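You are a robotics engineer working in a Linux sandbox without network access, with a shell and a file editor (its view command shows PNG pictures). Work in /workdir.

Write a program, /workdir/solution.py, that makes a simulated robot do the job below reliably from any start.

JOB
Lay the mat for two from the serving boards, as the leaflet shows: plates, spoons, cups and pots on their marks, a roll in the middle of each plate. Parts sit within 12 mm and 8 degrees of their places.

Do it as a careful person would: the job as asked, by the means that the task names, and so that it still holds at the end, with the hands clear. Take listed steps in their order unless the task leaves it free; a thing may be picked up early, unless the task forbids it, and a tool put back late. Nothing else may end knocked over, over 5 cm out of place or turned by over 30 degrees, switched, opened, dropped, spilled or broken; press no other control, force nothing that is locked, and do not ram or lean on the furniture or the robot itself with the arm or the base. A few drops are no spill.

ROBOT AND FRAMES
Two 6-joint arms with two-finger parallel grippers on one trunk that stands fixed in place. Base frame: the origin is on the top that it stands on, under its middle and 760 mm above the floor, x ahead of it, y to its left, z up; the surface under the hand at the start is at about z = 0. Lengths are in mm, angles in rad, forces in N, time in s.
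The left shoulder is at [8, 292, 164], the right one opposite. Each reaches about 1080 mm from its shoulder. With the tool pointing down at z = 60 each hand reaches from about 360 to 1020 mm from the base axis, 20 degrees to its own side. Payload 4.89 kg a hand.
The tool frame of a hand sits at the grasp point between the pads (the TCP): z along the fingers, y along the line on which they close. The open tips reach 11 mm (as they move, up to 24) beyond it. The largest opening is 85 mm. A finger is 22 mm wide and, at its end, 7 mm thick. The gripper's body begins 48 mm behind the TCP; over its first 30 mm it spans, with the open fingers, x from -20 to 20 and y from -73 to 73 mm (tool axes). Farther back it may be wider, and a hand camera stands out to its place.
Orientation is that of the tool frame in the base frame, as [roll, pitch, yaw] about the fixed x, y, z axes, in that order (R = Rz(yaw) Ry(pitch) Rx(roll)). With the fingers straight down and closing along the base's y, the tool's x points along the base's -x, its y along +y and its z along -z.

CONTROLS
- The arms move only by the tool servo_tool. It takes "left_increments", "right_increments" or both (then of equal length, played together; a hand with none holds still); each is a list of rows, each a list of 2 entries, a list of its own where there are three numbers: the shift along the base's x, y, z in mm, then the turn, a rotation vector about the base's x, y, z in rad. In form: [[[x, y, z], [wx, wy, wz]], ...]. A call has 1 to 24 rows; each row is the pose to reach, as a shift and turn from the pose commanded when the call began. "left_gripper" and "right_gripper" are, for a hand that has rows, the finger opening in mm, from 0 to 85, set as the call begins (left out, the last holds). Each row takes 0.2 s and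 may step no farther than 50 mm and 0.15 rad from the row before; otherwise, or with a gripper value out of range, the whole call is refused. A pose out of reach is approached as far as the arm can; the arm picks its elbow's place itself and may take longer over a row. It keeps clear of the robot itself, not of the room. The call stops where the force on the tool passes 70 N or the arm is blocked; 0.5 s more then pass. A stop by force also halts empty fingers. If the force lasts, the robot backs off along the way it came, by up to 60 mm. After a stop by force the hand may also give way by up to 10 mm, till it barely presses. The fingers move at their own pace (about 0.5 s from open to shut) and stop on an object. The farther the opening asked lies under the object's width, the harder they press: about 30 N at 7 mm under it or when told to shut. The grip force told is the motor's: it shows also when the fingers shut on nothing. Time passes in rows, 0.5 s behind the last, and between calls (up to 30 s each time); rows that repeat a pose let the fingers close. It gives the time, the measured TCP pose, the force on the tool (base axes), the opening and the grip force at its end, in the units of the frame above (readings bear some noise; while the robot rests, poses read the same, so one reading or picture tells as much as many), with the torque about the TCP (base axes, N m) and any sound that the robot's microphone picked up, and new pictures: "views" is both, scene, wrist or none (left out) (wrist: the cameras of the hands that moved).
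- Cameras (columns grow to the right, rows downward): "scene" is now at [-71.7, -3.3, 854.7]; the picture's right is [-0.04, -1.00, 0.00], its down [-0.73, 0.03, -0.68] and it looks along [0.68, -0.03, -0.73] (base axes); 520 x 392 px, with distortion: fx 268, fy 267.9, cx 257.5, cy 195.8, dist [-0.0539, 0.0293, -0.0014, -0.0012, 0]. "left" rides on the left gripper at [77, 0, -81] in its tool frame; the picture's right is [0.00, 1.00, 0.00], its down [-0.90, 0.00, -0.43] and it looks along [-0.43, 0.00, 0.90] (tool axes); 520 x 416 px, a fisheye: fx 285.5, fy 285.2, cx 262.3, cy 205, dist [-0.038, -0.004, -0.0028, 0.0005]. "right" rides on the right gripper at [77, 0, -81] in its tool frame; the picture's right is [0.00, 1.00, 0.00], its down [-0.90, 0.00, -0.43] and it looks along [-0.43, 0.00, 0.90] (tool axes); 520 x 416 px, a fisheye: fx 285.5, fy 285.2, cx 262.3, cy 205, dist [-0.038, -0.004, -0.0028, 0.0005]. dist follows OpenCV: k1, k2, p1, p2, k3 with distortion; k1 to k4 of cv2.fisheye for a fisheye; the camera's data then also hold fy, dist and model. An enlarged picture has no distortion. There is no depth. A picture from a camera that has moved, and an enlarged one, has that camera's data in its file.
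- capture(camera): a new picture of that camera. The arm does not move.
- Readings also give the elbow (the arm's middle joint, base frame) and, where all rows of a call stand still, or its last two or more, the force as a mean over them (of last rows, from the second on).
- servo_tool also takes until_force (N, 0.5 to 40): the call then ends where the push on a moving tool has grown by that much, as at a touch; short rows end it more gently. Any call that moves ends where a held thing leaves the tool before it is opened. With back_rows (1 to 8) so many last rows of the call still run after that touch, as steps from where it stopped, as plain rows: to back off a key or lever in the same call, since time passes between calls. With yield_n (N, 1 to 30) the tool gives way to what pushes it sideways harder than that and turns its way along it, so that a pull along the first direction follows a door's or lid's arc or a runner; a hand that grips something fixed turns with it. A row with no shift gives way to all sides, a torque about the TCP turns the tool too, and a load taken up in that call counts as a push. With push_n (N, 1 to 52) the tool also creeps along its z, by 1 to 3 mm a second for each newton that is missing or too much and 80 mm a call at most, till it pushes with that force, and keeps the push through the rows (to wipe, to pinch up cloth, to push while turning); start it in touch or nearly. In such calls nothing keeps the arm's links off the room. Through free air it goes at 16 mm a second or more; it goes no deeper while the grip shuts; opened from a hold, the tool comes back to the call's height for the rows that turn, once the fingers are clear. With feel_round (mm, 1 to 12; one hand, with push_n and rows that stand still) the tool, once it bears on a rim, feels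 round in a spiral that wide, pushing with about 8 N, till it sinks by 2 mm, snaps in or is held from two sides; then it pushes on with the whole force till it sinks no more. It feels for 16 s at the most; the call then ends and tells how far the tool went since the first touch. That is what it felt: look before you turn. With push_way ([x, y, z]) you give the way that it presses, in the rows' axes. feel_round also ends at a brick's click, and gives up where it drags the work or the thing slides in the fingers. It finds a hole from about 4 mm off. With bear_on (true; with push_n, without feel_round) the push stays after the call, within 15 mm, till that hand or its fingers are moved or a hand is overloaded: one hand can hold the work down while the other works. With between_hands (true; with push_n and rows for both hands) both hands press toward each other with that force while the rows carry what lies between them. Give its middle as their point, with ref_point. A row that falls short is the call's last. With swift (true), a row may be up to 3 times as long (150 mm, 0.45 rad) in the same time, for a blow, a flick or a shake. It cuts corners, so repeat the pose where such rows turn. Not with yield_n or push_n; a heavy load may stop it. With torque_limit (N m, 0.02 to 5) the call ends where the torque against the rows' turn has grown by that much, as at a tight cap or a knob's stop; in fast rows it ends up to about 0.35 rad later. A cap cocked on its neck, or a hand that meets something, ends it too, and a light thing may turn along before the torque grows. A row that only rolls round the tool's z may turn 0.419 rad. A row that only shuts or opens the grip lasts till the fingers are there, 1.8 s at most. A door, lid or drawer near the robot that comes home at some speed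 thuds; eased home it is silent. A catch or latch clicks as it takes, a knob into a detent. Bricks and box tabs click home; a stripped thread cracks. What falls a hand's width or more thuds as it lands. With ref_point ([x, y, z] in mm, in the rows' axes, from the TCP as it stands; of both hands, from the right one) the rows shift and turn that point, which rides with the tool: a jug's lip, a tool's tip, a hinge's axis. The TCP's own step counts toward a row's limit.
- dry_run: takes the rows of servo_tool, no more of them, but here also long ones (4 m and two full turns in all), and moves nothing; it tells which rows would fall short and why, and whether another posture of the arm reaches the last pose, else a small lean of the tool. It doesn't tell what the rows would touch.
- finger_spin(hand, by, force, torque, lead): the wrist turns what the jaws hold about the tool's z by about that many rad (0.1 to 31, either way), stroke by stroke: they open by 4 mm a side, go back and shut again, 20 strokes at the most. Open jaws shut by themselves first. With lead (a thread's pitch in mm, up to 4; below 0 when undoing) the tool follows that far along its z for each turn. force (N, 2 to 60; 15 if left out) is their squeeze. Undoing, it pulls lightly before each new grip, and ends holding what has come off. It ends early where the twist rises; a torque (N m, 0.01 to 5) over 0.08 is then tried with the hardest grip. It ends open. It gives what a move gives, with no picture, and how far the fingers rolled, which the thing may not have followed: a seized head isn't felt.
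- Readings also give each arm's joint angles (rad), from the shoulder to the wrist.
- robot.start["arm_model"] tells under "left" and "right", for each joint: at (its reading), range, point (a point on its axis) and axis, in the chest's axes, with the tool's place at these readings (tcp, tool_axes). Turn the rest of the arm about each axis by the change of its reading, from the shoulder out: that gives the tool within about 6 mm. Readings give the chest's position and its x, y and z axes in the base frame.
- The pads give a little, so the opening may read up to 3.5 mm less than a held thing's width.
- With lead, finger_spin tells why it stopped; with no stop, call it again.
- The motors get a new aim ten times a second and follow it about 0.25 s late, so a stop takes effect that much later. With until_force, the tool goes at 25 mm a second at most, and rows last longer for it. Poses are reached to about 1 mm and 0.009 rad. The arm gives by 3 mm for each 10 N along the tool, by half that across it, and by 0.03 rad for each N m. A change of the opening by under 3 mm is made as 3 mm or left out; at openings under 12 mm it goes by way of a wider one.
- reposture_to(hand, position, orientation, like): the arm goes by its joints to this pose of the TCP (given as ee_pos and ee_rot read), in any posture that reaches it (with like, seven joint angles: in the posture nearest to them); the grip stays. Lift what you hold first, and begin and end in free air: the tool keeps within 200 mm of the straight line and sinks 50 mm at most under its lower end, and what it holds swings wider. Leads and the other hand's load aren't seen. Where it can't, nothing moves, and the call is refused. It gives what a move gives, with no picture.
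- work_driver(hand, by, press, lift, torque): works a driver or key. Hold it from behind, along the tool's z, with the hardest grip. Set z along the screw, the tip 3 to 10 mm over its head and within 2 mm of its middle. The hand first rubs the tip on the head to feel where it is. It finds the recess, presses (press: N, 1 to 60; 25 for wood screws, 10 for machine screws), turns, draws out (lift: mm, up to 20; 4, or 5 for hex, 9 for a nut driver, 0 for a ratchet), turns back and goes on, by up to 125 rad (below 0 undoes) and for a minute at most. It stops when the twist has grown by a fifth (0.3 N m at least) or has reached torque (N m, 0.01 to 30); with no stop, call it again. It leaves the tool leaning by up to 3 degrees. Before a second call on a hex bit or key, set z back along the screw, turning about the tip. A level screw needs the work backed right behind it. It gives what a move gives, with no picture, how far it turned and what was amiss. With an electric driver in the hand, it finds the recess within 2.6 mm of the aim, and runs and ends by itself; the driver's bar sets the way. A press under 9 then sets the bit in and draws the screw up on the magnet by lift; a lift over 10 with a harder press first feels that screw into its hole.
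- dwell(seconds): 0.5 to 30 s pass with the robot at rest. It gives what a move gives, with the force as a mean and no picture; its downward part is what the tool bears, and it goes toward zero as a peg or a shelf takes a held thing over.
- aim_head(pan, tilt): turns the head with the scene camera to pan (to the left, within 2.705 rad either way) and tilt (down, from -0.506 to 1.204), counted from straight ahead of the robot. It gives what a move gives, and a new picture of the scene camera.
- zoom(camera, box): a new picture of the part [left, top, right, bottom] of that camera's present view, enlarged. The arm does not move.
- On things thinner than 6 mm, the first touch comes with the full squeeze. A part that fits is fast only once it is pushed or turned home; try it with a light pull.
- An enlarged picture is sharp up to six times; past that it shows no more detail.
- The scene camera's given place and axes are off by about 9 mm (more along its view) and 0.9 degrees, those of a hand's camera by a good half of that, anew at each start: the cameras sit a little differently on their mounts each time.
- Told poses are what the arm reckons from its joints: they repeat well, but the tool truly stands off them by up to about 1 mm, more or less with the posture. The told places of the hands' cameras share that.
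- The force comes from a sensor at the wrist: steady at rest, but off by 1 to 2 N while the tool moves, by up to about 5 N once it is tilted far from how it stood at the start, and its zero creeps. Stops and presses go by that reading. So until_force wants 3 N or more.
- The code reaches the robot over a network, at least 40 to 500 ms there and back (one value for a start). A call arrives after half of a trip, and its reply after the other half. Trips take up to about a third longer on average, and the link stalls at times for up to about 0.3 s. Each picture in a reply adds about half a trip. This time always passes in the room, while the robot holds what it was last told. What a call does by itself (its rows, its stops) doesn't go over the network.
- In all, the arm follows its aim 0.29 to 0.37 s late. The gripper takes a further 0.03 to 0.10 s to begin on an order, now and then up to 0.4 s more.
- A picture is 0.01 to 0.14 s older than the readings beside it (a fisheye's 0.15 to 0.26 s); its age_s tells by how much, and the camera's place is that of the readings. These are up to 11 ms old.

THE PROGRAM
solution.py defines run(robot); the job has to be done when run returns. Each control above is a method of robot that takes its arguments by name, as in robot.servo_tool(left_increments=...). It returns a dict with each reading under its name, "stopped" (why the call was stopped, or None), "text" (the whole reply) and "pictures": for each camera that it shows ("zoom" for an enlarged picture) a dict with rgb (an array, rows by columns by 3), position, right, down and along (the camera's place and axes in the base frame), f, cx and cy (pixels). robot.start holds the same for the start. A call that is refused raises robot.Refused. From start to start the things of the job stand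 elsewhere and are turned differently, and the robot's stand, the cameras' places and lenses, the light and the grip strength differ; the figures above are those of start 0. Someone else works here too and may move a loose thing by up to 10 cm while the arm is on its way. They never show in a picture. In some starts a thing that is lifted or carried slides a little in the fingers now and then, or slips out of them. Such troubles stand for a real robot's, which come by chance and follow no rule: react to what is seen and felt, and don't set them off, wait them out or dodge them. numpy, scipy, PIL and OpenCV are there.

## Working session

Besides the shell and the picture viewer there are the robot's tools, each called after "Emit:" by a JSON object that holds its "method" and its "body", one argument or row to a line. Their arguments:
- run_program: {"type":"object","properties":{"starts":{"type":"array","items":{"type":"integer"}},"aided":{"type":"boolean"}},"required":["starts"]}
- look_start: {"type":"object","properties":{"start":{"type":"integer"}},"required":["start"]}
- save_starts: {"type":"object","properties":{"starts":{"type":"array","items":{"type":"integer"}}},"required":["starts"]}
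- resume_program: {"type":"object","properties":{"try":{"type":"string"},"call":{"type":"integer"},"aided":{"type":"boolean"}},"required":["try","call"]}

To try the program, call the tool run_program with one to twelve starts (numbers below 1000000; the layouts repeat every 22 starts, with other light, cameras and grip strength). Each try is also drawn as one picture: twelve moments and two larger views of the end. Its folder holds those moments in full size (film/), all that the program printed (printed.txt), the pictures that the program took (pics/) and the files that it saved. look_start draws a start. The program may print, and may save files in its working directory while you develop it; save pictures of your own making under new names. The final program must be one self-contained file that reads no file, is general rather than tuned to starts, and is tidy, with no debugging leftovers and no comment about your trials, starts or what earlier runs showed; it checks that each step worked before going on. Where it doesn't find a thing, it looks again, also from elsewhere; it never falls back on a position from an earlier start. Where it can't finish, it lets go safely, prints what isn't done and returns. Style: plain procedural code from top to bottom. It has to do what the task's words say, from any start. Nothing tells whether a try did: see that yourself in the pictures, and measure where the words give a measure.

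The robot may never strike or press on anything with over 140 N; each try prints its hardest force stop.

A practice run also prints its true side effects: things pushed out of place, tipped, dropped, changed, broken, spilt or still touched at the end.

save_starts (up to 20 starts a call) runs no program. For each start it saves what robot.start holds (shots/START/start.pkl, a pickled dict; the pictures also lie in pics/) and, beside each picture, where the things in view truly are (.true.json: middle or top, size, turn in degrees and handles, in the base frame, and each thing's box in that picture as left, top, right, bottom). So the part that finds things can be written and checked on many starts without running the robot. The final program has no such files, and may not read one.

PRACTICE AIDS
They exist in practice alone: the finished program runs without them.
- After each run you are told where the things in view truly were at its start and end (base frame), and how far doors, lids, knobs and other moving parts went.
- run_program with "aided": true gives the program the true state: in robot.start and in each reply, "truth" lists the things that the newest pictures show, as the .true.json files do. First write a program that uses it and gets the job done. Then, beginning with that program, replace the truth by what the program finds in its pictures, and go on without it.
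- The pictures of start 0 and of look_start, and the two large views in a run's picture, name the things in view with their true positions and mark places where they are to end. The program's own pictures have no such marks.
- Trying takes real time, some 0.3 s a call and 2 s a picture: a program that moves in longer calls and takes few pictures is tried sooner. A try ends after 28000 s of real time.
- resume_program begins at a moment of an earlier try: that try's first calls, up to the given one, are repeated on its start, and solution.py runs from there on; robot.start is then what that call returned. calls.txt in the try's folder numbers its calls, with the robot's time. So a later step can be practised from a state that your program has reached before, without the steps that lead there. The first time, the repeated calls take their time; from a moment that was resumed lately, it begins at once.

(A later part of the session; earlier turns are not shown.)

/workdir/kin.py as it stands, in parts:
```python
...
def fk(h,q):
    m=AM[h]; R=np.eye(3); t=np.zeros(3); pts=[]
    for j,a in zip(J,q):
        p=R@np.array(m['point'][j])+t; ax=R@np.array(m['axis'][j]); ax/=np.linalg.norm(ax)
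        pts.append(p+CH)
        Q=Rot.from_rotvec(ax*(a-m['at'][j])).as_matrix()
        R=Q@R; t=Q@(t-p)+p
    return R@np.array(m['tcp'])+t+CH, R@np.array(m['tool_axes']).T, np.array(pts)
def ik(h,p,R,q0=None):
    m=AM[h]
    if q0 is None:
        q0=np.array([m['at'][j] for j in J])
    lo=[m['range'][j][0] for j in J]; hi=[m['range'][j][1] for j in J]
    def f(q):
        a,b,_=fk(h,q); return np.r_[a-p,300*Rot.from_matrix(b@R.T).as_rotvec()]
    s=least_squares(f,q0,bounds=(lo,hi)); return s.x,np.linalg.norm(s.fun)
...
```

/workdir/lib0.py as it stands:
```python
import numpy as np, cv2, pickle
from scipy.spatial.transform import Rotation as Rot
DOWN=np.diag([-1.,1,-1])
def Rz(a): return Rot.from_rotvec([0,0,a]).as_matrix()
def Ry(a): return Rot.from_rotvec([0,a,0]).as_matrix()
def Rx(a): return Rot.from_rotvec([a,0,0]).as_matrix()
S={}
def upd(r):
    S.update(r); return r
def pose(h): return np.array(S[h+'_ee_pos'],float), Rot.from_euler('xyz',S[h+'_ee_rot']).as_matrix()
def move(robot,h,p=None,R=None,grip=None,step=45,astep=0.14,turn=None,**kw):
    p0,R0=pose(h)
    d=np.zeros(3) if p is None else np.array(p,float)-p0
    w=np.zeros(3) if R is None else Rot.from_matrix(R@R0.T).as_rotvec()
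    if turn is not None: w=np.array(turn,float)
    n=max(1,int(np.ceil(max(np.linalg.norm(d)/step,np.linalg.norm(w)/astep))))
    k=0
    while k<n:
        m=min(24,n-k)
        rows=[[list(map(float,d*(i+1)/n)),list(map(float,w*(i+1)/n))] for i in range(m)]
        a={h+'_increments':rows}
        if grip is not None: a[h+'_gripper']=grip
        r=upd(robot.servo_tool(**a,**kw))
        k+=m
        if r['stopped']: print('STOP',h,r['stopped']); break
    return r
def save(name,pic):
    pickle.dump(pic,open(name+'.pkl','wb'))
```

View /workdir/runs/005_start0/film.png

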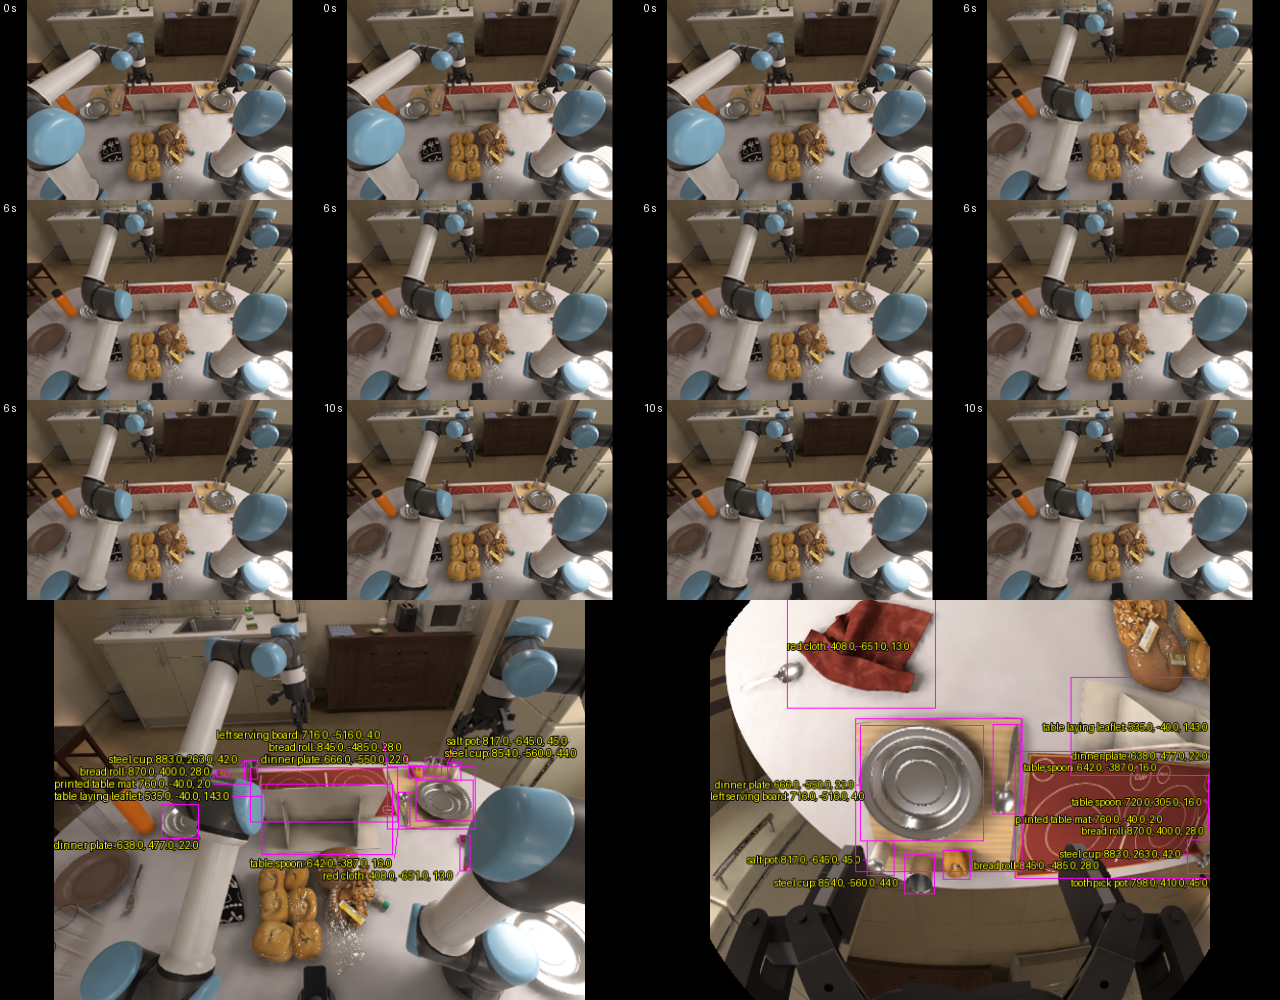

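```bash
cd /workdir; cat > t1.py <<'E'
from kin import *
np.set_printoptions(precision=3,suppress=True)
for p,a in [([780,150,170],0.7),([760,100,170],0.7),([760,120,180],0.85)]:
    z=np.array([-np.sin(a),-np.cos(a),0]); x=np.array([0,0,1.]); R=np.c_[x,np.cross(z,x),z]
    for q0 in ([0.2,0.8,0.8,1.6,0.5,0.],[0.1,0.8,0.8,1.6,2.6,1.5],[0.1,0.8,0.8,1.6,0.3,1.5]):
        q,e=ik('left',np.array(p),R,q0); print(p,q,round(e,2),fk('left',q)[2][3:].round().tolist())
q0=ik('left',np.array([700,120,300]),DOWN)[0];print(q0)
E
python3 t1.py
```

```text
[780, 150, 170] [-0.078  1.416  0.035 -0.043  0.695  0.058] 45.79 [[867.0, 476.0, 277.0], [877.0, 349.0, 277.0], [827.0, 268.0, 172.0]]
[780, 150, 170] [-0.078  1.416  0.035 -0.043  0.695  0.058] 45.79 [[867.0, 476.0, 277.0], [877.0, 349.0, 277.0], [827.0, 268.0, 172.0]]
[780, 150, 170] [-0.078  1.416  0.035 -0.043  0.695  0.058] 45.79 [[867.0, 476.0, 277.0], [877.0, 349.0, 277.0], [827.0, 268.0, 172.0]]
[760, 100, 170] [-0.015  1.417  0.035 -0.054  0.652  0.05 ] 34.71 [[869.0, 425.0, 276.0], [871.0, 298.0, 276.0], [818.0, 218.0, 172.0]]
[760, 100, 170] [-0.015  1.417  0.035 -0.054  0.652  0.05 ] 34.71 [[869.0, 425.0, 276.0], [871.0, 298.0, 276.0], [818.0, 218.0, 172.0]]
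[760, 100, 170] [-0.015  1.417  0.035 -0.054  0.652  0.05 ] 34.71 [[869.0, 425.0, 276.0], [871.0, 298.0, 276.0], [818.0, 218.0, 172.0]]
[760, 120, 180] [-0.021  1.403  0.035 -0.049  0.769  0.057] 58.35 [[868.0, 430.0, 287.0], [870.0, 303.0, 287.0], [811.0, 230.0, 181.0]]
[760, 120, 180] [-0.021  1.403  0.035 -0.049  0.769  0.057] 58.35 [[868.0, 430.0, 287.0], [870.0, 303.0, 287.0], [811.0, 230.0, 181.0]]
[760, 120, 180] [-0.021  1.403  0.035 -0.049  0.769  0.057] 58.35 [[868.0, 430.0, 287.0], [870.0, 303.0, 287.0], [811.0, 230.0, 181.0]]
[0.248 0.495 1.065 1.561 1.571 0.247]
```

```bash
cd /workdir; cat > t1.py <<'E'
from kin import *
from scipy.optimize import minimize
np.set_printoptions(precision=3,suppress=True)
C=np.array([[0,1,0],[-0.9028,0,-0.4301],[-0.4301,0,0.9028]])
P=np.array([[600,170,0],[600,-250,0],[525,170,287],[525,-250,287.]])
def uv(q):
    p,R,pts=fk('left',q); c=p+R@[77,0,-81]; d=(P-c)@R@C.T
    th=np.arctan2(np.hypot(d[:,0],d[:,1]),d[:,2]); u=d[:,:2]/np.hypot(d[:,0],d[:,1])[:,None]*th[:,None]*275
    return u,c,p,R,pts
def cost(q):
    u,c,p,R,pts=uv(q)
    return (np.maximum(abs(u[:,0])-230,0)**2).sum()+(np.maximum(u[:,1]-60,0)**2).sum()+(np.maximum(-u[:,1]-190,0)**2).sum()+max(150-p[2],0)**2+max(700-p[0],0)**2+(np.maximum(200-pts[3:,2],0)**2).sum()+1e4*max(0.15-q[2],0)**2+0.3*abs(c[1]+40)+0.5*max(850-c[0],0)
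rng=np.random.default_rng(0)
for i in range(8):
    s=minimize(cost,np.array([0.2,0.9,0.6,1.5,1.57,0])+rng.normal(size=6)*[.1,.1,.1,.5,.5,1.5],method='Nelder-Mead',options=dict(maxfev=1500))
    u,c,p,R,pts=uv(s.x); print(round(s.fun),s.x,c.round(),p.round(),u.round().tolist())
E
python3 t1.py
```

```text
118 [0.14  1.034 0.149 0.542 1.063 0.351] [694.  93. 411.] [700.  76. 301.] [[116.0, 53.0], [-103.0, -38.0], [230.0, -113.0], [-167.0, -182.0]]
112 [0.003 1.067 0.15  0.545 0.826 0.15 ] [749. 166. 404.] [767. 120. 303.] [[176.0, 20.0], [-23.0, -62.0], [230.0, -190.0], [-83.0, -190.0]]
138 [-0.03   0.94   0.404  0.851  1.007 -1.103] [765. 279. 320.] [784. 178. 276.] [[40.0, -190.0], [-51.0, -25.0], [-230.0, -190.0], [-177.0, 16.0]]
117 [0.063 1.084 0.229 0.466 0.879 0.048] [722. 138. 365.] [722.  89. 265.] [[170.0, 60.0], [-57.0, -15.0], [230.0, -190.0], [-129.0, -155.0]]
119 [0.329 0.902 0.149 0.942 1.399 0.389] [647.  18. 467.] [710.  12. 374.] [[122.0, -91.0], [-112.0, -108.0], [230.0, -190.0], [-230.0, -190.0]]
117 [0.223 1.008 0.15  0.705 1.24  0.356] [677.  63. 407.] [704.  56. 299.] [[113.0, -7.0], [-129.0, -60.0], [230.0, -166.0], [-229.0, -190.0]]
61 [0.135 0.874 0.149 0.825 0.932 3.644] [821. 114. 460.] [736.  47. 431.] [[-207.0, -121.0], [-6.0, -88.0], [-230.0, 60.0], [39.0, 38.0]]
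58 [0.263 0.862 0.15  0.9   1.139 3.703] [791.  54. 468.] [704.   3. 419.] [[-180.0, -107.0], [31.0, -73.0], [-227.0, 60.0], [79.0, 60.0]]
```

```bash
cd /workdir; cat >> lib0.py <<'E'
J=[0,1,3,4,5,6]
def fkm(AM,h,q):
    m=AM[h]; R=np.eye(3); t=np.zeros(3)
    for j,a in zip(J,q):
        p=R@np.array(m['point'][j])+t; ax=R@np.array(m['axis'][j]); ax/=np.linalg.norm(ax)
        Q=Rot.from_rotvec(ax*(a-m['at'][j])).as_matrix()
        R=Q@R; t=Q@(t-p)+p
    return R@np.array(m['tcp'])+t+[0,0,164.1], R@np.array(m['tool_axes']).T
def jmove(robot,h,q,n=20):
    q0=np.array(S[h+'_joint angles'])[J]; p0,R0=pose(h); rows=[]
    for i in range(n):
        p,R=fkm(S['arm_model'],h,q0+(np.array(q)-q0)*(i+1)/n)
        rows.append([list(map(float,p-p0)),list(map(float,Rot.from_matrix(R@R0.T).as_rotvec()))])
    return upd(robot.servo_tool(**{h+'_increments':rows}))
E
cat lib0.py > solution.py; cat >> solution.py <<'E'
def run(robot):
    upd(robot.start)
    for h in ('left','right'):
        p,R=pose(h); r=move(robot,h,[p[0],p[1],380])
    n=0
    move(robot,'left',[700,120,350])
    for h,q in (('left',[0.063,1.084,0.229,0.466,0.879,0.048]),('left',[0.223,1.008,0.15,0.705,1.24,0.356]),('left',[0.,0.3,1.2,1.5,1.57,0.]),('right',[0.0,0.6,0.8,1.4,1.57,0.]),('right',[0.063,1.084,0.229,0.466,0.879,0.048])):
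        r=jmove(robot,h,q); print(r['text'])
        if q[2]>0.5: continue
        r=robot.capture(camera=h); save(f'p{n}',r['pictures'][h]); n+=1
        for b in ([100,10,300,160],[260,10,460,160],[100,130,300,280],[260,130,460,280]):
            r=robot.zoom(camera=h,box=b); save(f'p{n}',r['pictures']['zoom']); n+=1
E
```

```text
(no output)
```

Emit:
{"method": "run_program", "body": {
  "starts": [12]
}}

```text
start 12: the program ran to its end; ended at 33 s after 23 calls; force stops 0; side effects: none; picture: runs/006_start12/film.png
truly, at the start (base frame, mm): dinner plate middle [675.0, -543.0, 22.0], turned 90.0 degrees; table spoon middle [705.0, -385.0, 16.0], turned 180.0 degrees; steel cup middle [874.0, -349.0, 43.0], turned 76.0 degrees; bread roll middle [855.0, -480.0, 28.0], turned 180.0 degrees; salt pot middle [847.0, -637.0, 45.0], turned 111.0 degrees; dinner plate middle [690.0, 463.0, 22.0], turned 90.0 degrees; table spoon middle [692.0, 246.0, 14.0], turned 109.0 degrees; steel cup middle [882.0, 302.0, 44.0], turned 95.0 degrees; bread roll middle [925.0, 448.0, 25.0], turned -78.0 degrees; toothpick pot middle [857.0, 545.0, 45.0], turned -130.0 degrees; table laying leaflet middle [535.0, -40.0, 143.0], turned 90.0 degrees; left serving board middle [725.0, -510.0, 4.0], turned 90.0 degrees; printed table mat middle [760.0, -40.0, 2.0], turned 90.0 degrees; red cloth middle [408.0, -651.0, 13.0], its own corners [[357.0, -520.0, 3.0], [330.0, -669.0, 6.0], [351.0, -742.0, 23.0], [466.0, -549.0, 21.0]], 51% lying open; bag of snacks middle [296.0, -96.0, 32.0]; bag of rolls middle [253.0, 80.0, 30.0]
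truly, at the end (base frame, mm): dinner plate middle [675.0, -543.0, 22.0], turned 90.0 degrees; table spoon middle [705.0, -385.0, 16.0], turned 180.0 degrees; steel cup middle [874.0, -349.0, 43.0], turned 76.0 degrees; bread roll middle [855.0, -480.0, 28.0], turned 180.0 degrees; salt pot middle [847.0, -637.0, 45.0], turned 111.0 degrees; dinner plate middle [690.0, 463.0, 22.0], turned 90.0 degrees; table spoon middle [692.0, 246.0, 14.0], turned 109.0 degrees; steel cup middle [882.0, 302.0, 44.0], turned 95.0 degrees; bread roll middle [925.0, 448.0, 25.0], turned -78.0 degrees; toothpick pot middle [857.0, 545.0, 45.0], turned -130.0 degrees; table laying leaflet middle [535.0, -40.0, 143.0], turned 90.0 degrees; printed table mat middle [760.0, -40.0, 2.0], turned 90.0 degrees; right serving board middle [740.0, 430.0, 4.0], turned 90.0 degrees; lid middle [600.0, 655.0, 238.0], turned -90.0 degrees; orange flask middle [600.0, 655.0, 124.0], turned -90.0 degrees
t the tool's z of: [3.316, -2.618]
chest position: [0.1, -0.1, 164.0]
chest axes: [[1.0, 0.0, 0.0], [0.0, 1.0, 0.0], [0.0, 0.0, 1.0]]
head pan, tilt: [0.03, 0.843]
clock: 21.8
left_ee_pos: [676.7, 286.3, 356.5]
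left_ee_rot: [3.141, -0.002, 3.142]
left_force: [-0.3, 0.0, -0.1]
left_wrist_torque: [0.01, -0.05, -0.01]
left_width: 85.3
left_finger_force: 0.1
left_joint angles: [0.0, 0.302, 0.0, 1.196, 1.496, 1.571, -0.002]
left_elbow: [185.9, 413.1, 569.8]
right_ee_pos: [612.9, -492.7, 379.8]
right_ee_rot: [3.141, 0.002, 3.14]
right_force: [-0.4, 0.2, -0.3]
right_wrist_torque: [-0.06, -0.06, -0.02]
right_width: 85.3
right_finger_force: 0.0
right_joint angles: [-0.374, 0.119, 0.0, 1.36, 1.48, 1.571, -0.372]
right_elbow: [110.1, -432.0, 586.0]
left joints allow a turn about the tool's z of: [2.967, -2.967]
chest position: [0.1, -0.1, 164.0]
chest axes: [[1.0, 0.0001, 0.0], [-0.0001, 1.0, 0.0], [0.0, 0.0, 1.0]]
head pan, tilt: [0.03, 0.843]
clock: 26.6
left_ee_pos: [676.7, 286.0, 356.3]
left_ee_rot: [3.14, -0.002, 3.142]
left_force: [-0.3, 0.0, -0.1]
left_wrist_torque: [0.01, -0.05, -0.02]
left_width: 85.3
left_finger_force: 0.0
left_joint angles: [0.0, 0.302, 0.0, 1.196, 1.494, 1.573, 0.0]
left_elbow: [185.9, 413.1, 569.8]
right_ee_pos: [786.5, -285.3, 340.0]
right_ee_rot: [-3.14, 0.002, 3.14]
right_force: [-0.3, -0.6, 0.1]
right_wrist_torque: [0.07, -0.07, -0.02]
right_width: 85.3
right_finger_force: 0.1
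right_joint angles: [0.002, 0.6, 0.0, 0.798, 1.4, 1.573, 0.002]
right_elbow: [300.0, -413.0, 515.1]
right joints allow a turn about the tool's z of: [2.967, -2.967]
chest position: [0.1, -0.1, 164.0]
chest axes: [[1.0, 0.0001, 0.0], [-0.0001, 1.0, 0.0], [0.0, 0.0, 1.0]]
head pan, tilt: [0.03, 0.843]
clock: 31.5
left_ee_pos: [676.7, 286.0, 356.3]
left_ee_rot: [3.14, -0.002, 3.142]
left_force: [-0.1, -0.1, -0.3]
left_wrist_torque: [0.02, -0.02, -0.01]
left_width: 85.3
left_finger_force: 0.0
left_joint angles: [0.0, 0.302, 0.0, 1.196, 1.494, 1.573, 0.0]
left_elbow: [185.9, 413.1, 569.8]
right_ee_pos: [722.2, -88.7, 264.0]
right_ee_rot: [2.498, -0.874, -3.136]
right_force: [-0.1, -2.6, -3.9]
right_wrist_torque: [0.57, 0.25, -0.27]
right_width: 85.3
right_finger_force: 0.1
right_joint angles: [0.065, 1.096, 0.0, 0.204, 0.456, 0.883, 0.049]
right_elbow: [436.9, -389.0, 357.9]
right joints allow a turn about the tool's z of: [2.967, -2.967]
chest position: [0.1, -0.1, 164.0]
chest axes: [[1.0, 0.0, 0.0], [0.0, 1.0, 0.0], [0.0, 0.0, 1.0]]
head pan, tilt: [0.03, 0.843]
```

```bash
cd /workdir; ls runs/006_start12 runs/006_start12/pics; cat runs/006_start12/calls.txt | cut -c1-150 | head -30; python3 - <<'E'
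import pickle,cv2,numpy as np
ims=[pickle.load(open(f'runs/006_start12/p{n}.pkl','rb'))['rgb'][:,:,::-1] for n in (0,5,10)]
cv2.imwrite('v/a.png',np.hstack(ims))
E
```

```text
runs/006_start12:
calls.txt
film
film.png
p0.pkl
p1.pkl
p10.pkl
p11.pkl
p12.pkl
p13.pkl
p14.pkl
p2.pkl
p3.pkl
p4.pkl
p5.pkl
p6.pkl
p7.pkl
p8.pkl
p9.pkl
pics
printed.txt
solution.py

runs/006_start12/pics:
000_left.json
000_left.png
000_right.json
000_right.png
000_scene.json
000_scene.png
006_left.json
006_left.png
007_zoom.json
007_zoom.png
008_zoom.json
008_zoom.png
009_zoom.json
009_zoom.png
010_zoom.json
010_zoom.png
013_left.json
013_left.png
014_zoom.json
014_zoom.png
015_zoom.json
015_zoom.png
016_zoom.json
016_zoom.png
017_zoom.json
017_zoom.png
023_right.json
023_right.png
024_zoom.json
024_zoom.png
025_zoom.json
025_zoom.png
026_zoom.json
026_zoom.png
027_zoom.json
027_zoom.png
1 1.4 s servo_tool
2 2.6 s servo_tool
3 4.1 s servo_tool
4 8.9 s servo_tool
5 9.1 s capture
6 9.4 s zoom
7 9.8 s zoom
8 10.1 s zoom
9 10.4 s zoom
10 15.3 s servo_tool
11 15.6 s capture
12 15.9 s zoom
13 16.2 s zoom
14 16.5 s zoom
15 16.8 s zoom
16 21.8 s servo_tool
17 26.6 s servo_tool
18 31.5 s servo_tool
19 31.7 s capture
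20 32.0 s zoom
21 32.3 s zoom
22 32.6 s zoom
23 32.9 s zoom
```

View /workdir/v/a.png

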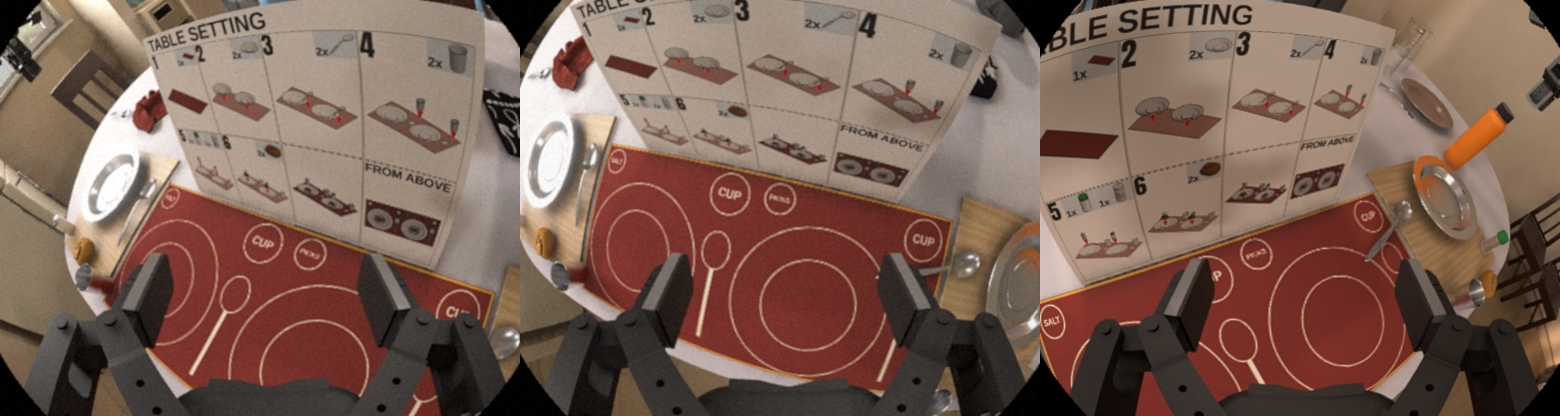

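```bash
cd /workdir; python3 - <<'E'
import pickle,cv2,numpy as np
ims=[pickle.load(open(f'runs/006_start12/p{n}.pkl','rb'))['rgb'][:,:,::-1] for n in (1,2,4,11,12,13)]
ims=[cv2.resize(i,(520,520)) for i in ims]
cv2.imwrite('v/a.png',np.vstack([np.hstack(ims[:3]),np.hstack(ims[3:])]))
E
```

```text
(no output)
```

View /workdir/v/a.png

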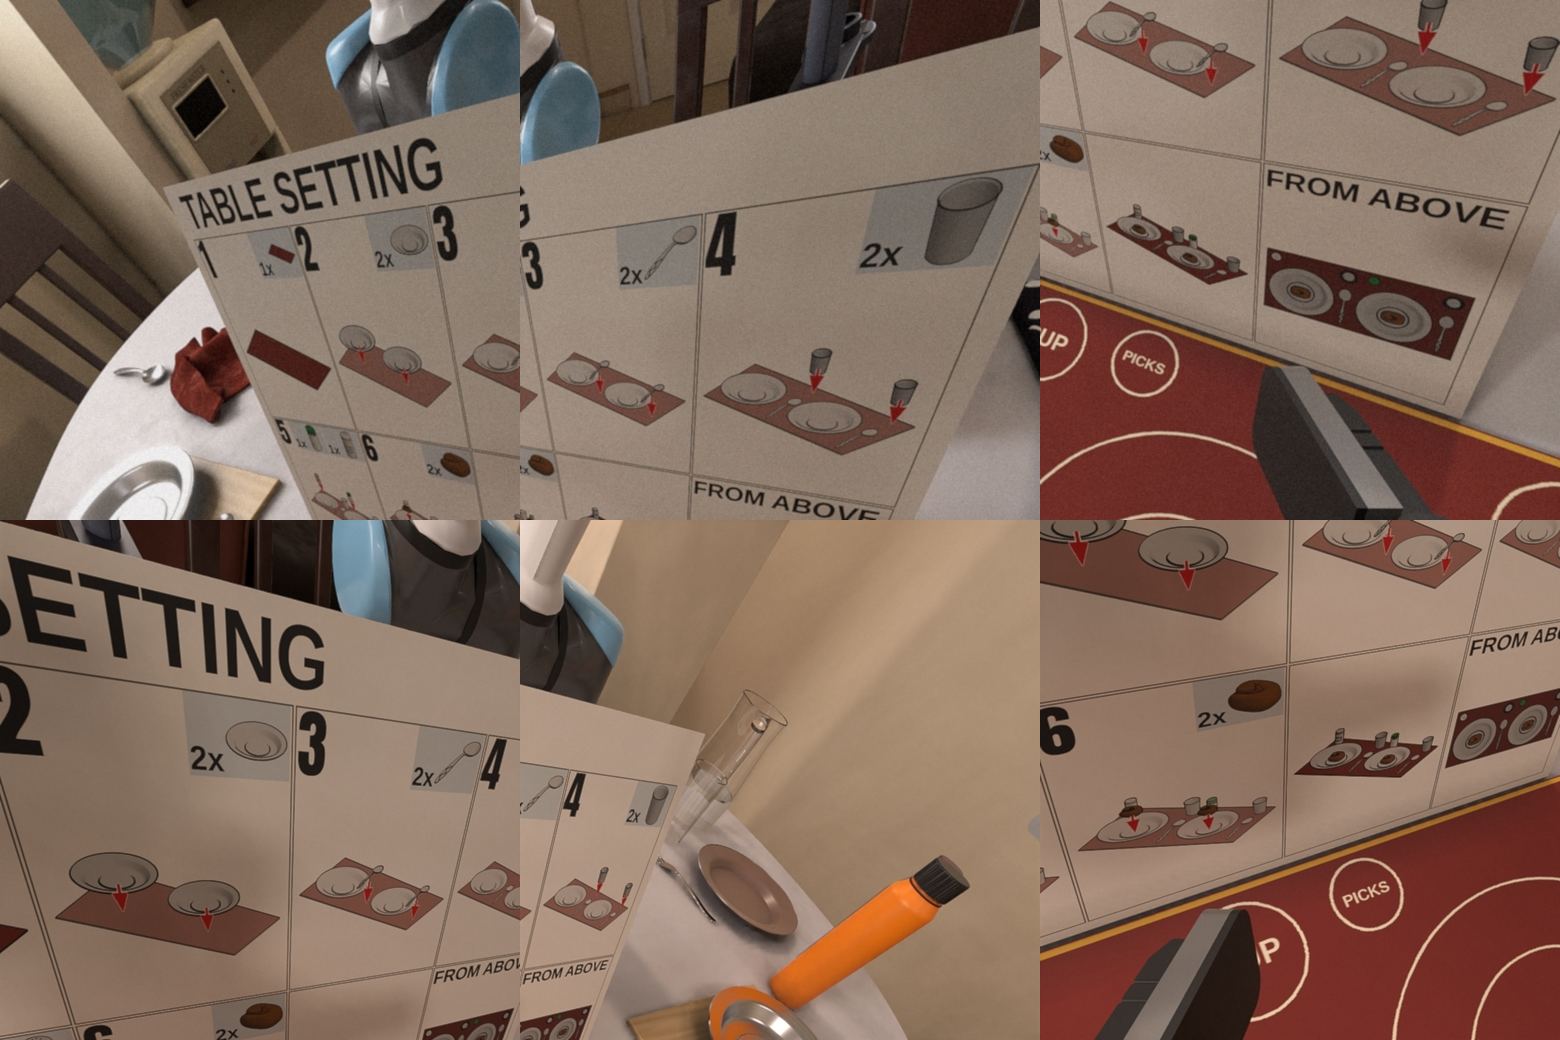

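```bash
cd /workdir; cat >> lib0.py <<'E'
def project(pic,P):
    d=(np.atleast_2d(P)-pic['position'])@np.array([pic['right'],pic['down'],pic['along']]).T
    if pic.get('model')=='fisheye':
        r=np.hypot(d[:,0],d[:,1])+1e-9; t=np.arctan2(r,d[:,2]); k=pic['dist']
        s=t*(1+k[0]*t**2+k[1]*t**4+k[2]*t**6+k[3]*t**8)/r
        return np.c_[pic['f']*s*d[:,0]+pic['cx'],pic['fy']*s*d[:,1]+pic['cy']]
    x,y=d[:,0]/d[:,2],d[:,1]/d[:,2]
    if pic.get('model')=='radial':
        k=pic['dist']; r2=x*x+y*y; s=1+k[0]*r2+k[1]*r2*r2
        x,y=x*s+2*k[2]*x*y+k[3]*(r2+2*x*x),y*s+k[2]*(r2+2*y*y)+2*k[3]*x*y
    return np.c_[pic['f']*x+pic['cx'],pic.get('fy',pic['f'])*y+pic['cy']]
N=[0]
def cap(robot,c):
    p=robot.capture(camera=c)['pictures'][c]; p['tcp']=pose(c) if c!='scene' else None; save(f'p{N[0]}',p); N[0]+=1; return p
def zm(robot,c,pic,P,half):
    u,v=project(pic,P)[0]; H,W=pic['rgb'].shape[:2]
    b=[int(max(0,u-half)),int(max(0,v-half)),int(min(W,u+half)),int(min(H,v+half))]
    p=robot.zoom(camera=c,box=b)['pictures']['zoom']; p['tcp']=pic['tcp']; save(f'p{N[0]}',p); N[0]+=1; return p
E
cat lib0.py > solution.py; cat >> solution.py <<'E'
def run(robot):
    upd(robot.start)
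    for h in ('left','right'):
        p,R=pose(h); r=move(robot,h,[p[0],p[1],380])
    move(robot,'left',[700,120,350])
    jmove(robot,'left',[0.063,1.084,0.229,0.466,0.879,0.048])
    p=cap(robot,'left') #0
    r=robot.zoom(camera='left',box=[355,180,445,255]); save('above',r['pictures']['zoom'])
    jmove(robot,'left',[0.,0.3,1.2,1.5,1.57,0.])
    move(robot,'left',[770,100,260],Ry(0.25)@DOWN)
    p=cap(robot,'left') #1
    zm(robot,'left',p,[700,50,4],100); zm(robot,'left',p,[700,200,4],100) #2,3
    move(robot,'left',[830,420,200],Ry(0.2)@DOWN)
    p=cap(robot,'left') #4
    for P,hf in (([690,463,22],130),([925,448,25],40),([857,545,45],45),([882,302,44],45),([692,246,14],80)): zm(robot,'left',p,P,hf) #5-9
    # right side low views
    move(robot,'right',[820,-470,200],Ry(0.2)@DOWN)
    p=cap(robot,'right') #10
    for P,hf in (([675,-543,22],130),([855,-480,25],40),([847,-637,45],45),([874,-349,44],45),([705,-385,14],90)): zm(robot,'right',p,P,hf) #11-15
    move(robot,'right',[560,-470,200],Ry(-0.3)@DOWN)
    move(robot,'right',[500,-470,110],Ry(-0.8)@DOWN)
    p=cap(robot,'right') #16
    for P,hf in (([675,-543,22],120),([705,-385,14],60),([850,-560,40],70)): zm(robot,'right',p,P,hf) #17-19
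    move(robot,'right',[600,-470,200],DOWN)
    move(robot,'right',[600,-330,330],Rz(1.57)@DOWN)
    p=cap(robot,'scene') #20
    zm(robot,'scene',p,pose('right')[0]+[0,0,120],70) #21
    zm(robot,'scene',p,pose('left')[0]+[0,0,120],70) #22
    zm(robot,'scene',p,[540,-40,140],90) #23
E
```

```text
(no output)
```

Emit:
{"method": "run_program", "body": {
  "starts": [12]
}}

```text
start 12: the program ran to its end; ended at 38 s after 37 calls; force stops 0; side effects: none; picture: runs/007_start12/film.png
truly, at the start (base frame, mm): dinner plate middle [675.0, -543.0, 22.0], turned 90.0 degrees; table spoon middle [705.0, -385.0, 16.0], turned 180.0 degrees; steel cup middle [874.0, -349.0, 43.0], turned 76.0 degrees; bread roll middle [855.0, -480.0, 28.0], turned 180.0 degrees; salt pot middle [847.0, -637.0, 45.0], turned 111.0 degrees; dinner plate middle [690.0, 463.0, 22.0], turned 90.0 degrees; table spoon middle [692.0, 246.0, 14.0], turned 109.0 degrees; steel cup middle [882.0, 302.0, 44.0], turned 95.0 degrees; bread roll middle [925.0, 448.0, 25.0], turned -78.0 degrees; toothpick pot middle [857.0, 545.0, 45.0], turned -130.0 degrees; table laying leaflet middle [535.0, -40.0, 143.0], turned 90.0 degrees; left serving board middle [725.0, -510.0, 4.0], turned 90.0 degrees; printed table mat middle [760.0, -40.0, 2.0], turned 90.0 degrees; red cloth middle [408.0, -651.0, 13.0], its own corners [[357.0, -520.0, 3.0], [330.0, -669.0, 6.0], [351.0, -742.0, 23.0], [466.0, -549.0, 21.0]], 51% lying open; bag of snacks middle [296.0, -96.0, 32.0]; bag of rolls middle [253.0, 80.0, 30.0]
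truly, at the end (base frame, mm): dinner plate middle [675.0, -543.0, 22.0], turned 90.0 degrees; table spoon middle [705.0, -385.0, 16.0], turned 180.0 degrees; steel cup middle [874.0, -349.0, 43.0], turned 76.0 degrees; bread roll middle [855.0, -480.0, 28.0], turned 180.0 degrees; salt pot middle [847.0, -637.0, 45.0], turned 111.0 degrees; dinner plate middle [690.0, 463.0, 22.0], turned 90.0 degrees; table spoon middle [692.0, 246.0, 14.0], turned 109.0 degrees; steel cup middle [882.0, 302.0, 44.0], turned 95.0 degrees; bread roll middle [925.0, 448.0, 25.0], turned -78.0 degrees; toothpick pot middle [857.0, 545.0, 45.0], turned -130.0 degrees; right serving board middle [740.0, 430.0, 4.0], turned 90.0 degrees; orange flask middle [600.0, 655.0, 124.0], turned -90.0 degrees; table laying leaflet middle [535.0, -40.0, 143.0], turned 90.0 degrees; left serving board middle [725.0, -510.0, 4.0], turned 90.0 degrees
```

```bash
cd /workdir; cat > show.py <<'E'
import pickle,cv2,numpy as np,sys,glob
run=sorted(glob.glob(f'runs/{sys.argv[1]}_*'))[0]; ncol=int(sys.argv[2]); sz=int(sys.argv[3])
ims=[]
for n in sys.argv[4:]:
    f=f'{run}/p{n}.pkl' if n.isdigit() else f'{run}/{n}.pkl'
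    im=pickle.load(open(f,'rb'))['rgb'][:,:,::-1]
    s=sz/max(im.shape[:2]); im=cv2.resize(im,None,fx=s,fy=s,interpolation=cv2.INTER_AREA if s<1 else cv2.INTER_CUBIC)
    o=np.zeros((sz,sz,3),np.uint8); o[:im.shape[0],:im.shape[1]]=im[:sz,:sz]; cv2.putText(o,n,(4,18),0,0.6,(0,255,255),2); ims.append(o)
while len(ims)%ncol: ims.append(ims[0]*0)
cv2.imwrite('v/a.png',np.vstack([np.hstack(ims[i:i+ncol]) for i in range(0,len(ims),ncol)]))
E
python3 show.py 007 3 520 above 5 6 7 8 9 11 12 13
```

```text
(no output)
```

View /workdir/v/a.png

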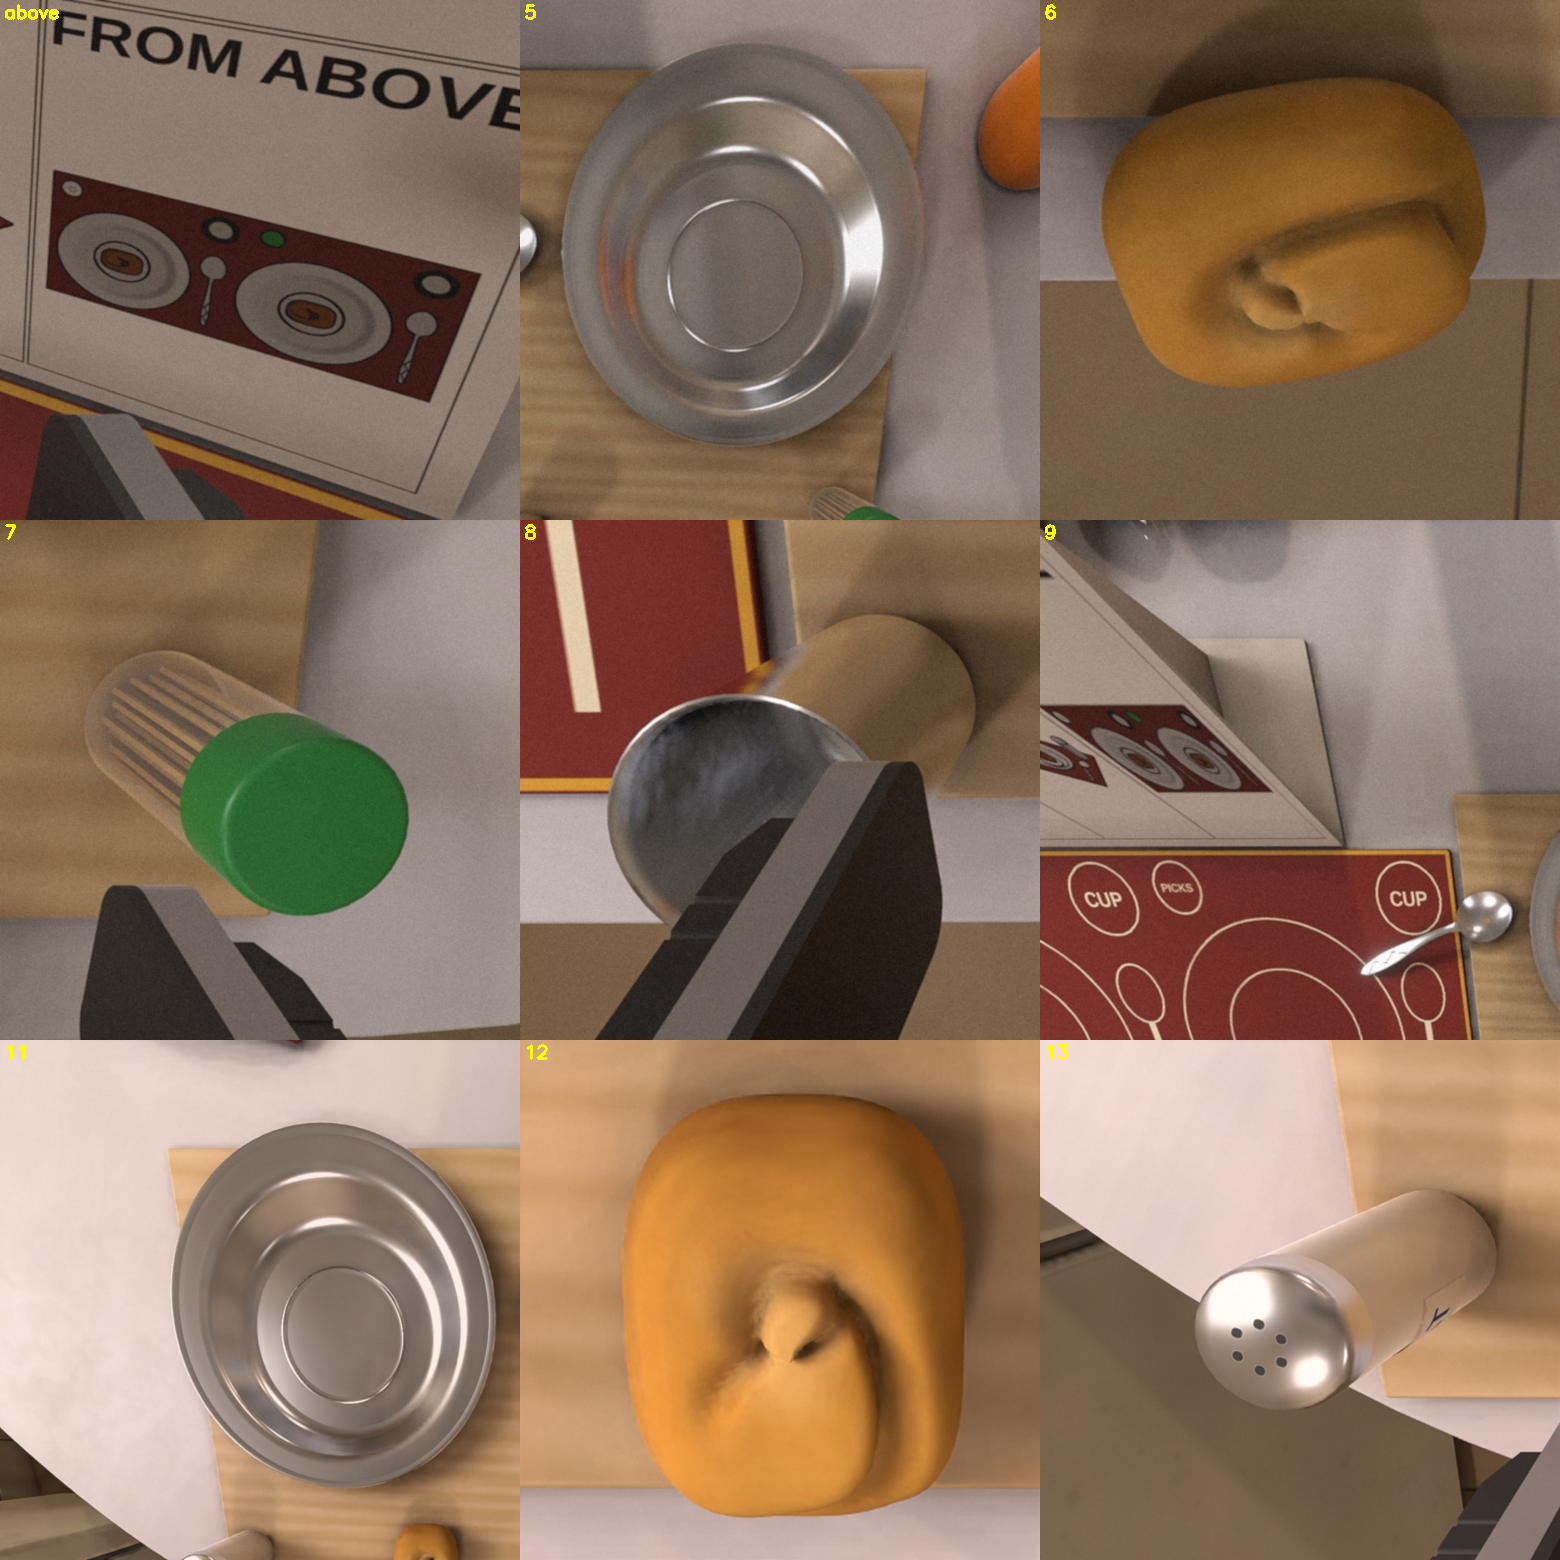

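```bash
cd /workdir; python3 show.py 007 3 480 14 15 17 18 19 16 21 22 23
```

```text
(no output)
```

View /workdir/v/a.png

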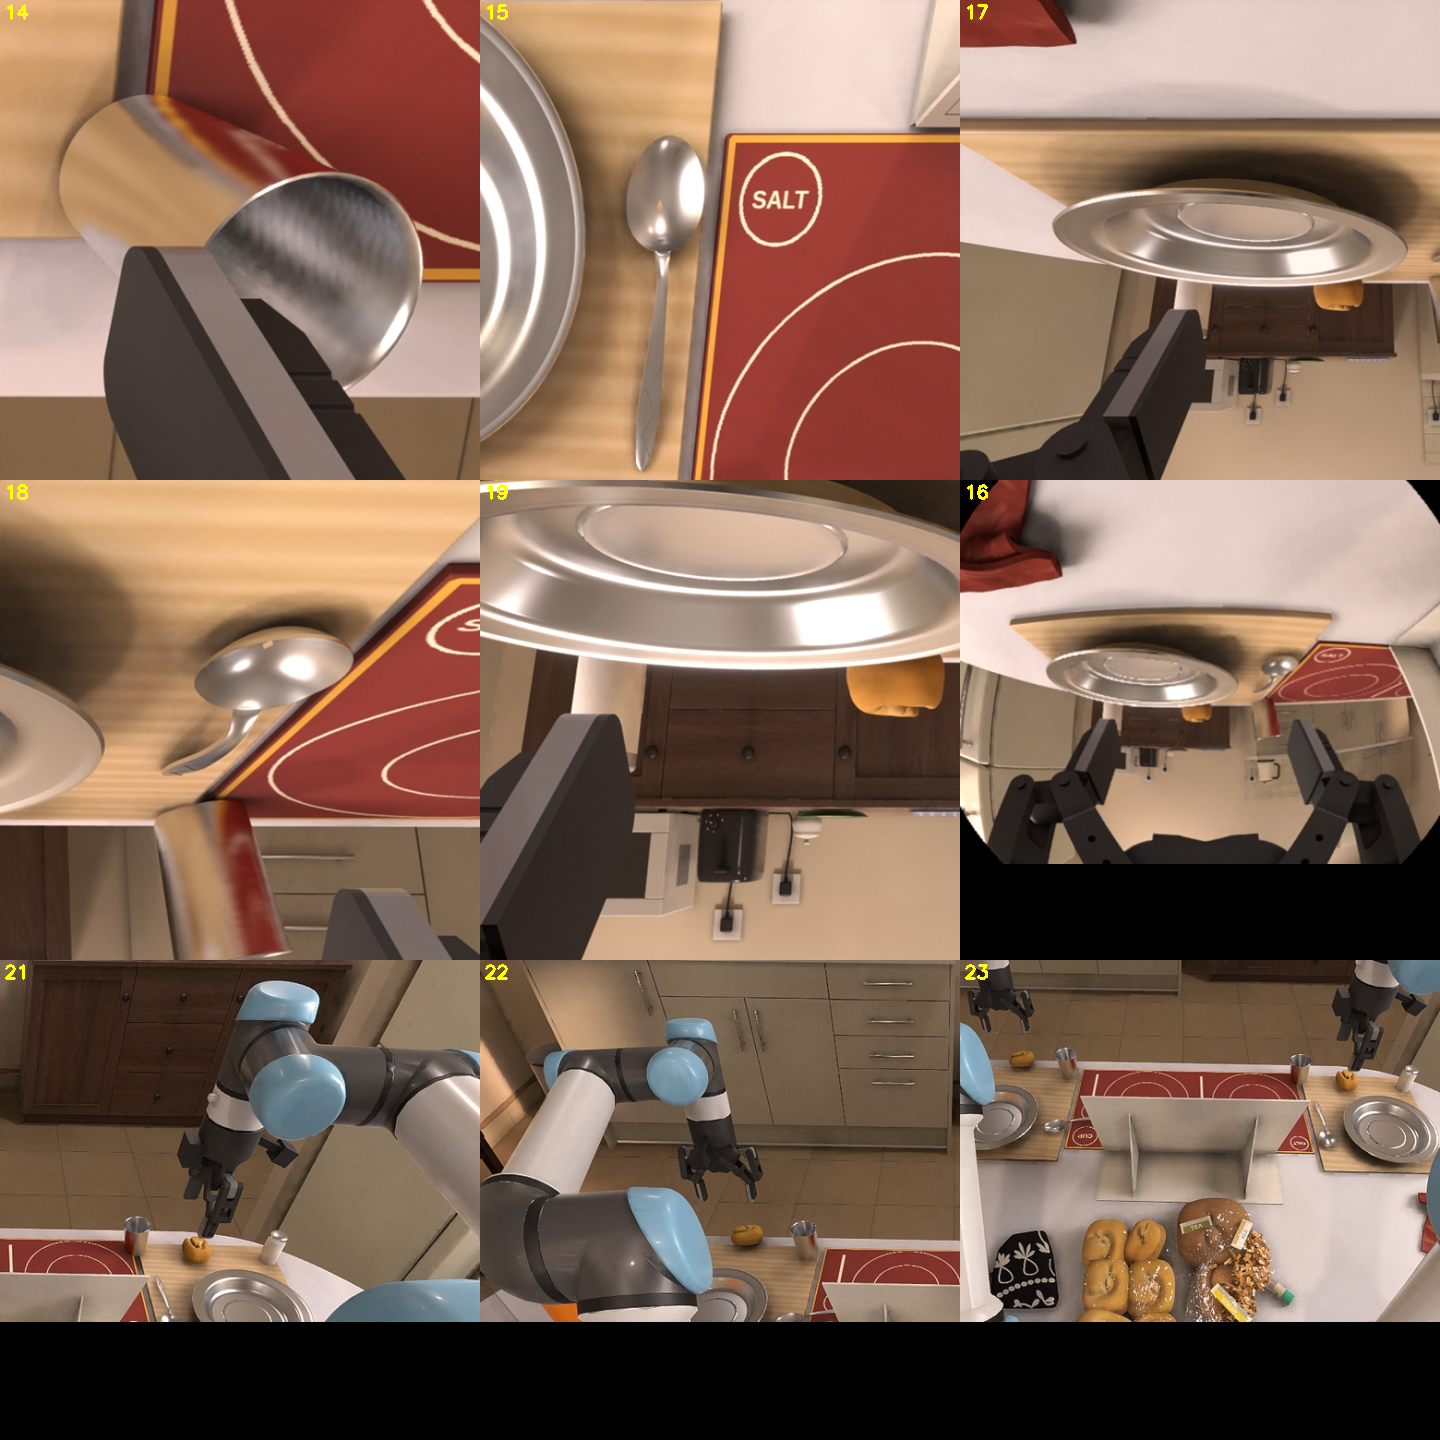

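```bash
cd /workdir; cat lib0.py > solution.py; cat >> solution.py <<'E'
def run(robot):
    upd(robot.start)
    for h in ('left','right'):
        p,R=pose(h); r=move(robot,h,[p[0],p[1],380])
    move(robot,'left',[700,120,350])
    for P,R in (([760,60,300],Ry(0.2)@DOWN),([730,-20,300],Rz(-0.5)@DOWN),([760,200,300],Rz(0.6)@DOWN),([700,100,330],Rz(-1.5)@DOWN)):
        move(robot,'left',P,R)
        p=cap(robot,'left') 
        zm(robot,'left',p,[740,-150,4],110); zm(robot,'left',p,[740,100,4],110) #0..11
    move(robot,'left',[600,350,380],DOWN)
    move(robot,'right',[640,-250,380],DOWN)
    move(robot,'right',[640,-100,340],Rz(0)@DOWN)
    # left camera looks along -y
    move(robot,'left',[600,300,420],Rz(-1.57)@DOWN)
    move(robot,'left',[600,250,420],Rx(-1.13)@Rz(-1.57)@DOWN)
    p=cap(robot,'left'); p['other']=pose('right'); save('p12',p) #12
    zm(robot,'left',p,pose('right')[0]+[0,0,100],110) #13
    zm(robot,'left',p,[560,100,150],130) #14
    move(robot,'right',None,Rz(1.57)@DOWN)
    zm(robot,'left',p,pose('right')[0]+[0,0,100],110) #15
    move(robot,'right',None,None,grip=40)
    zm(robot,'left',p,pose('right')[0]+[0,0,50],60) #16
    move(robot,'right',None,None,grip=0); robot.dwell(seconds=0.5)
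    zm(robot,'left',p,pose('right')[0]+[0,0,50],60) #17
    print(pose('right'),pose('left'))
E
```

```text
(no output)
```

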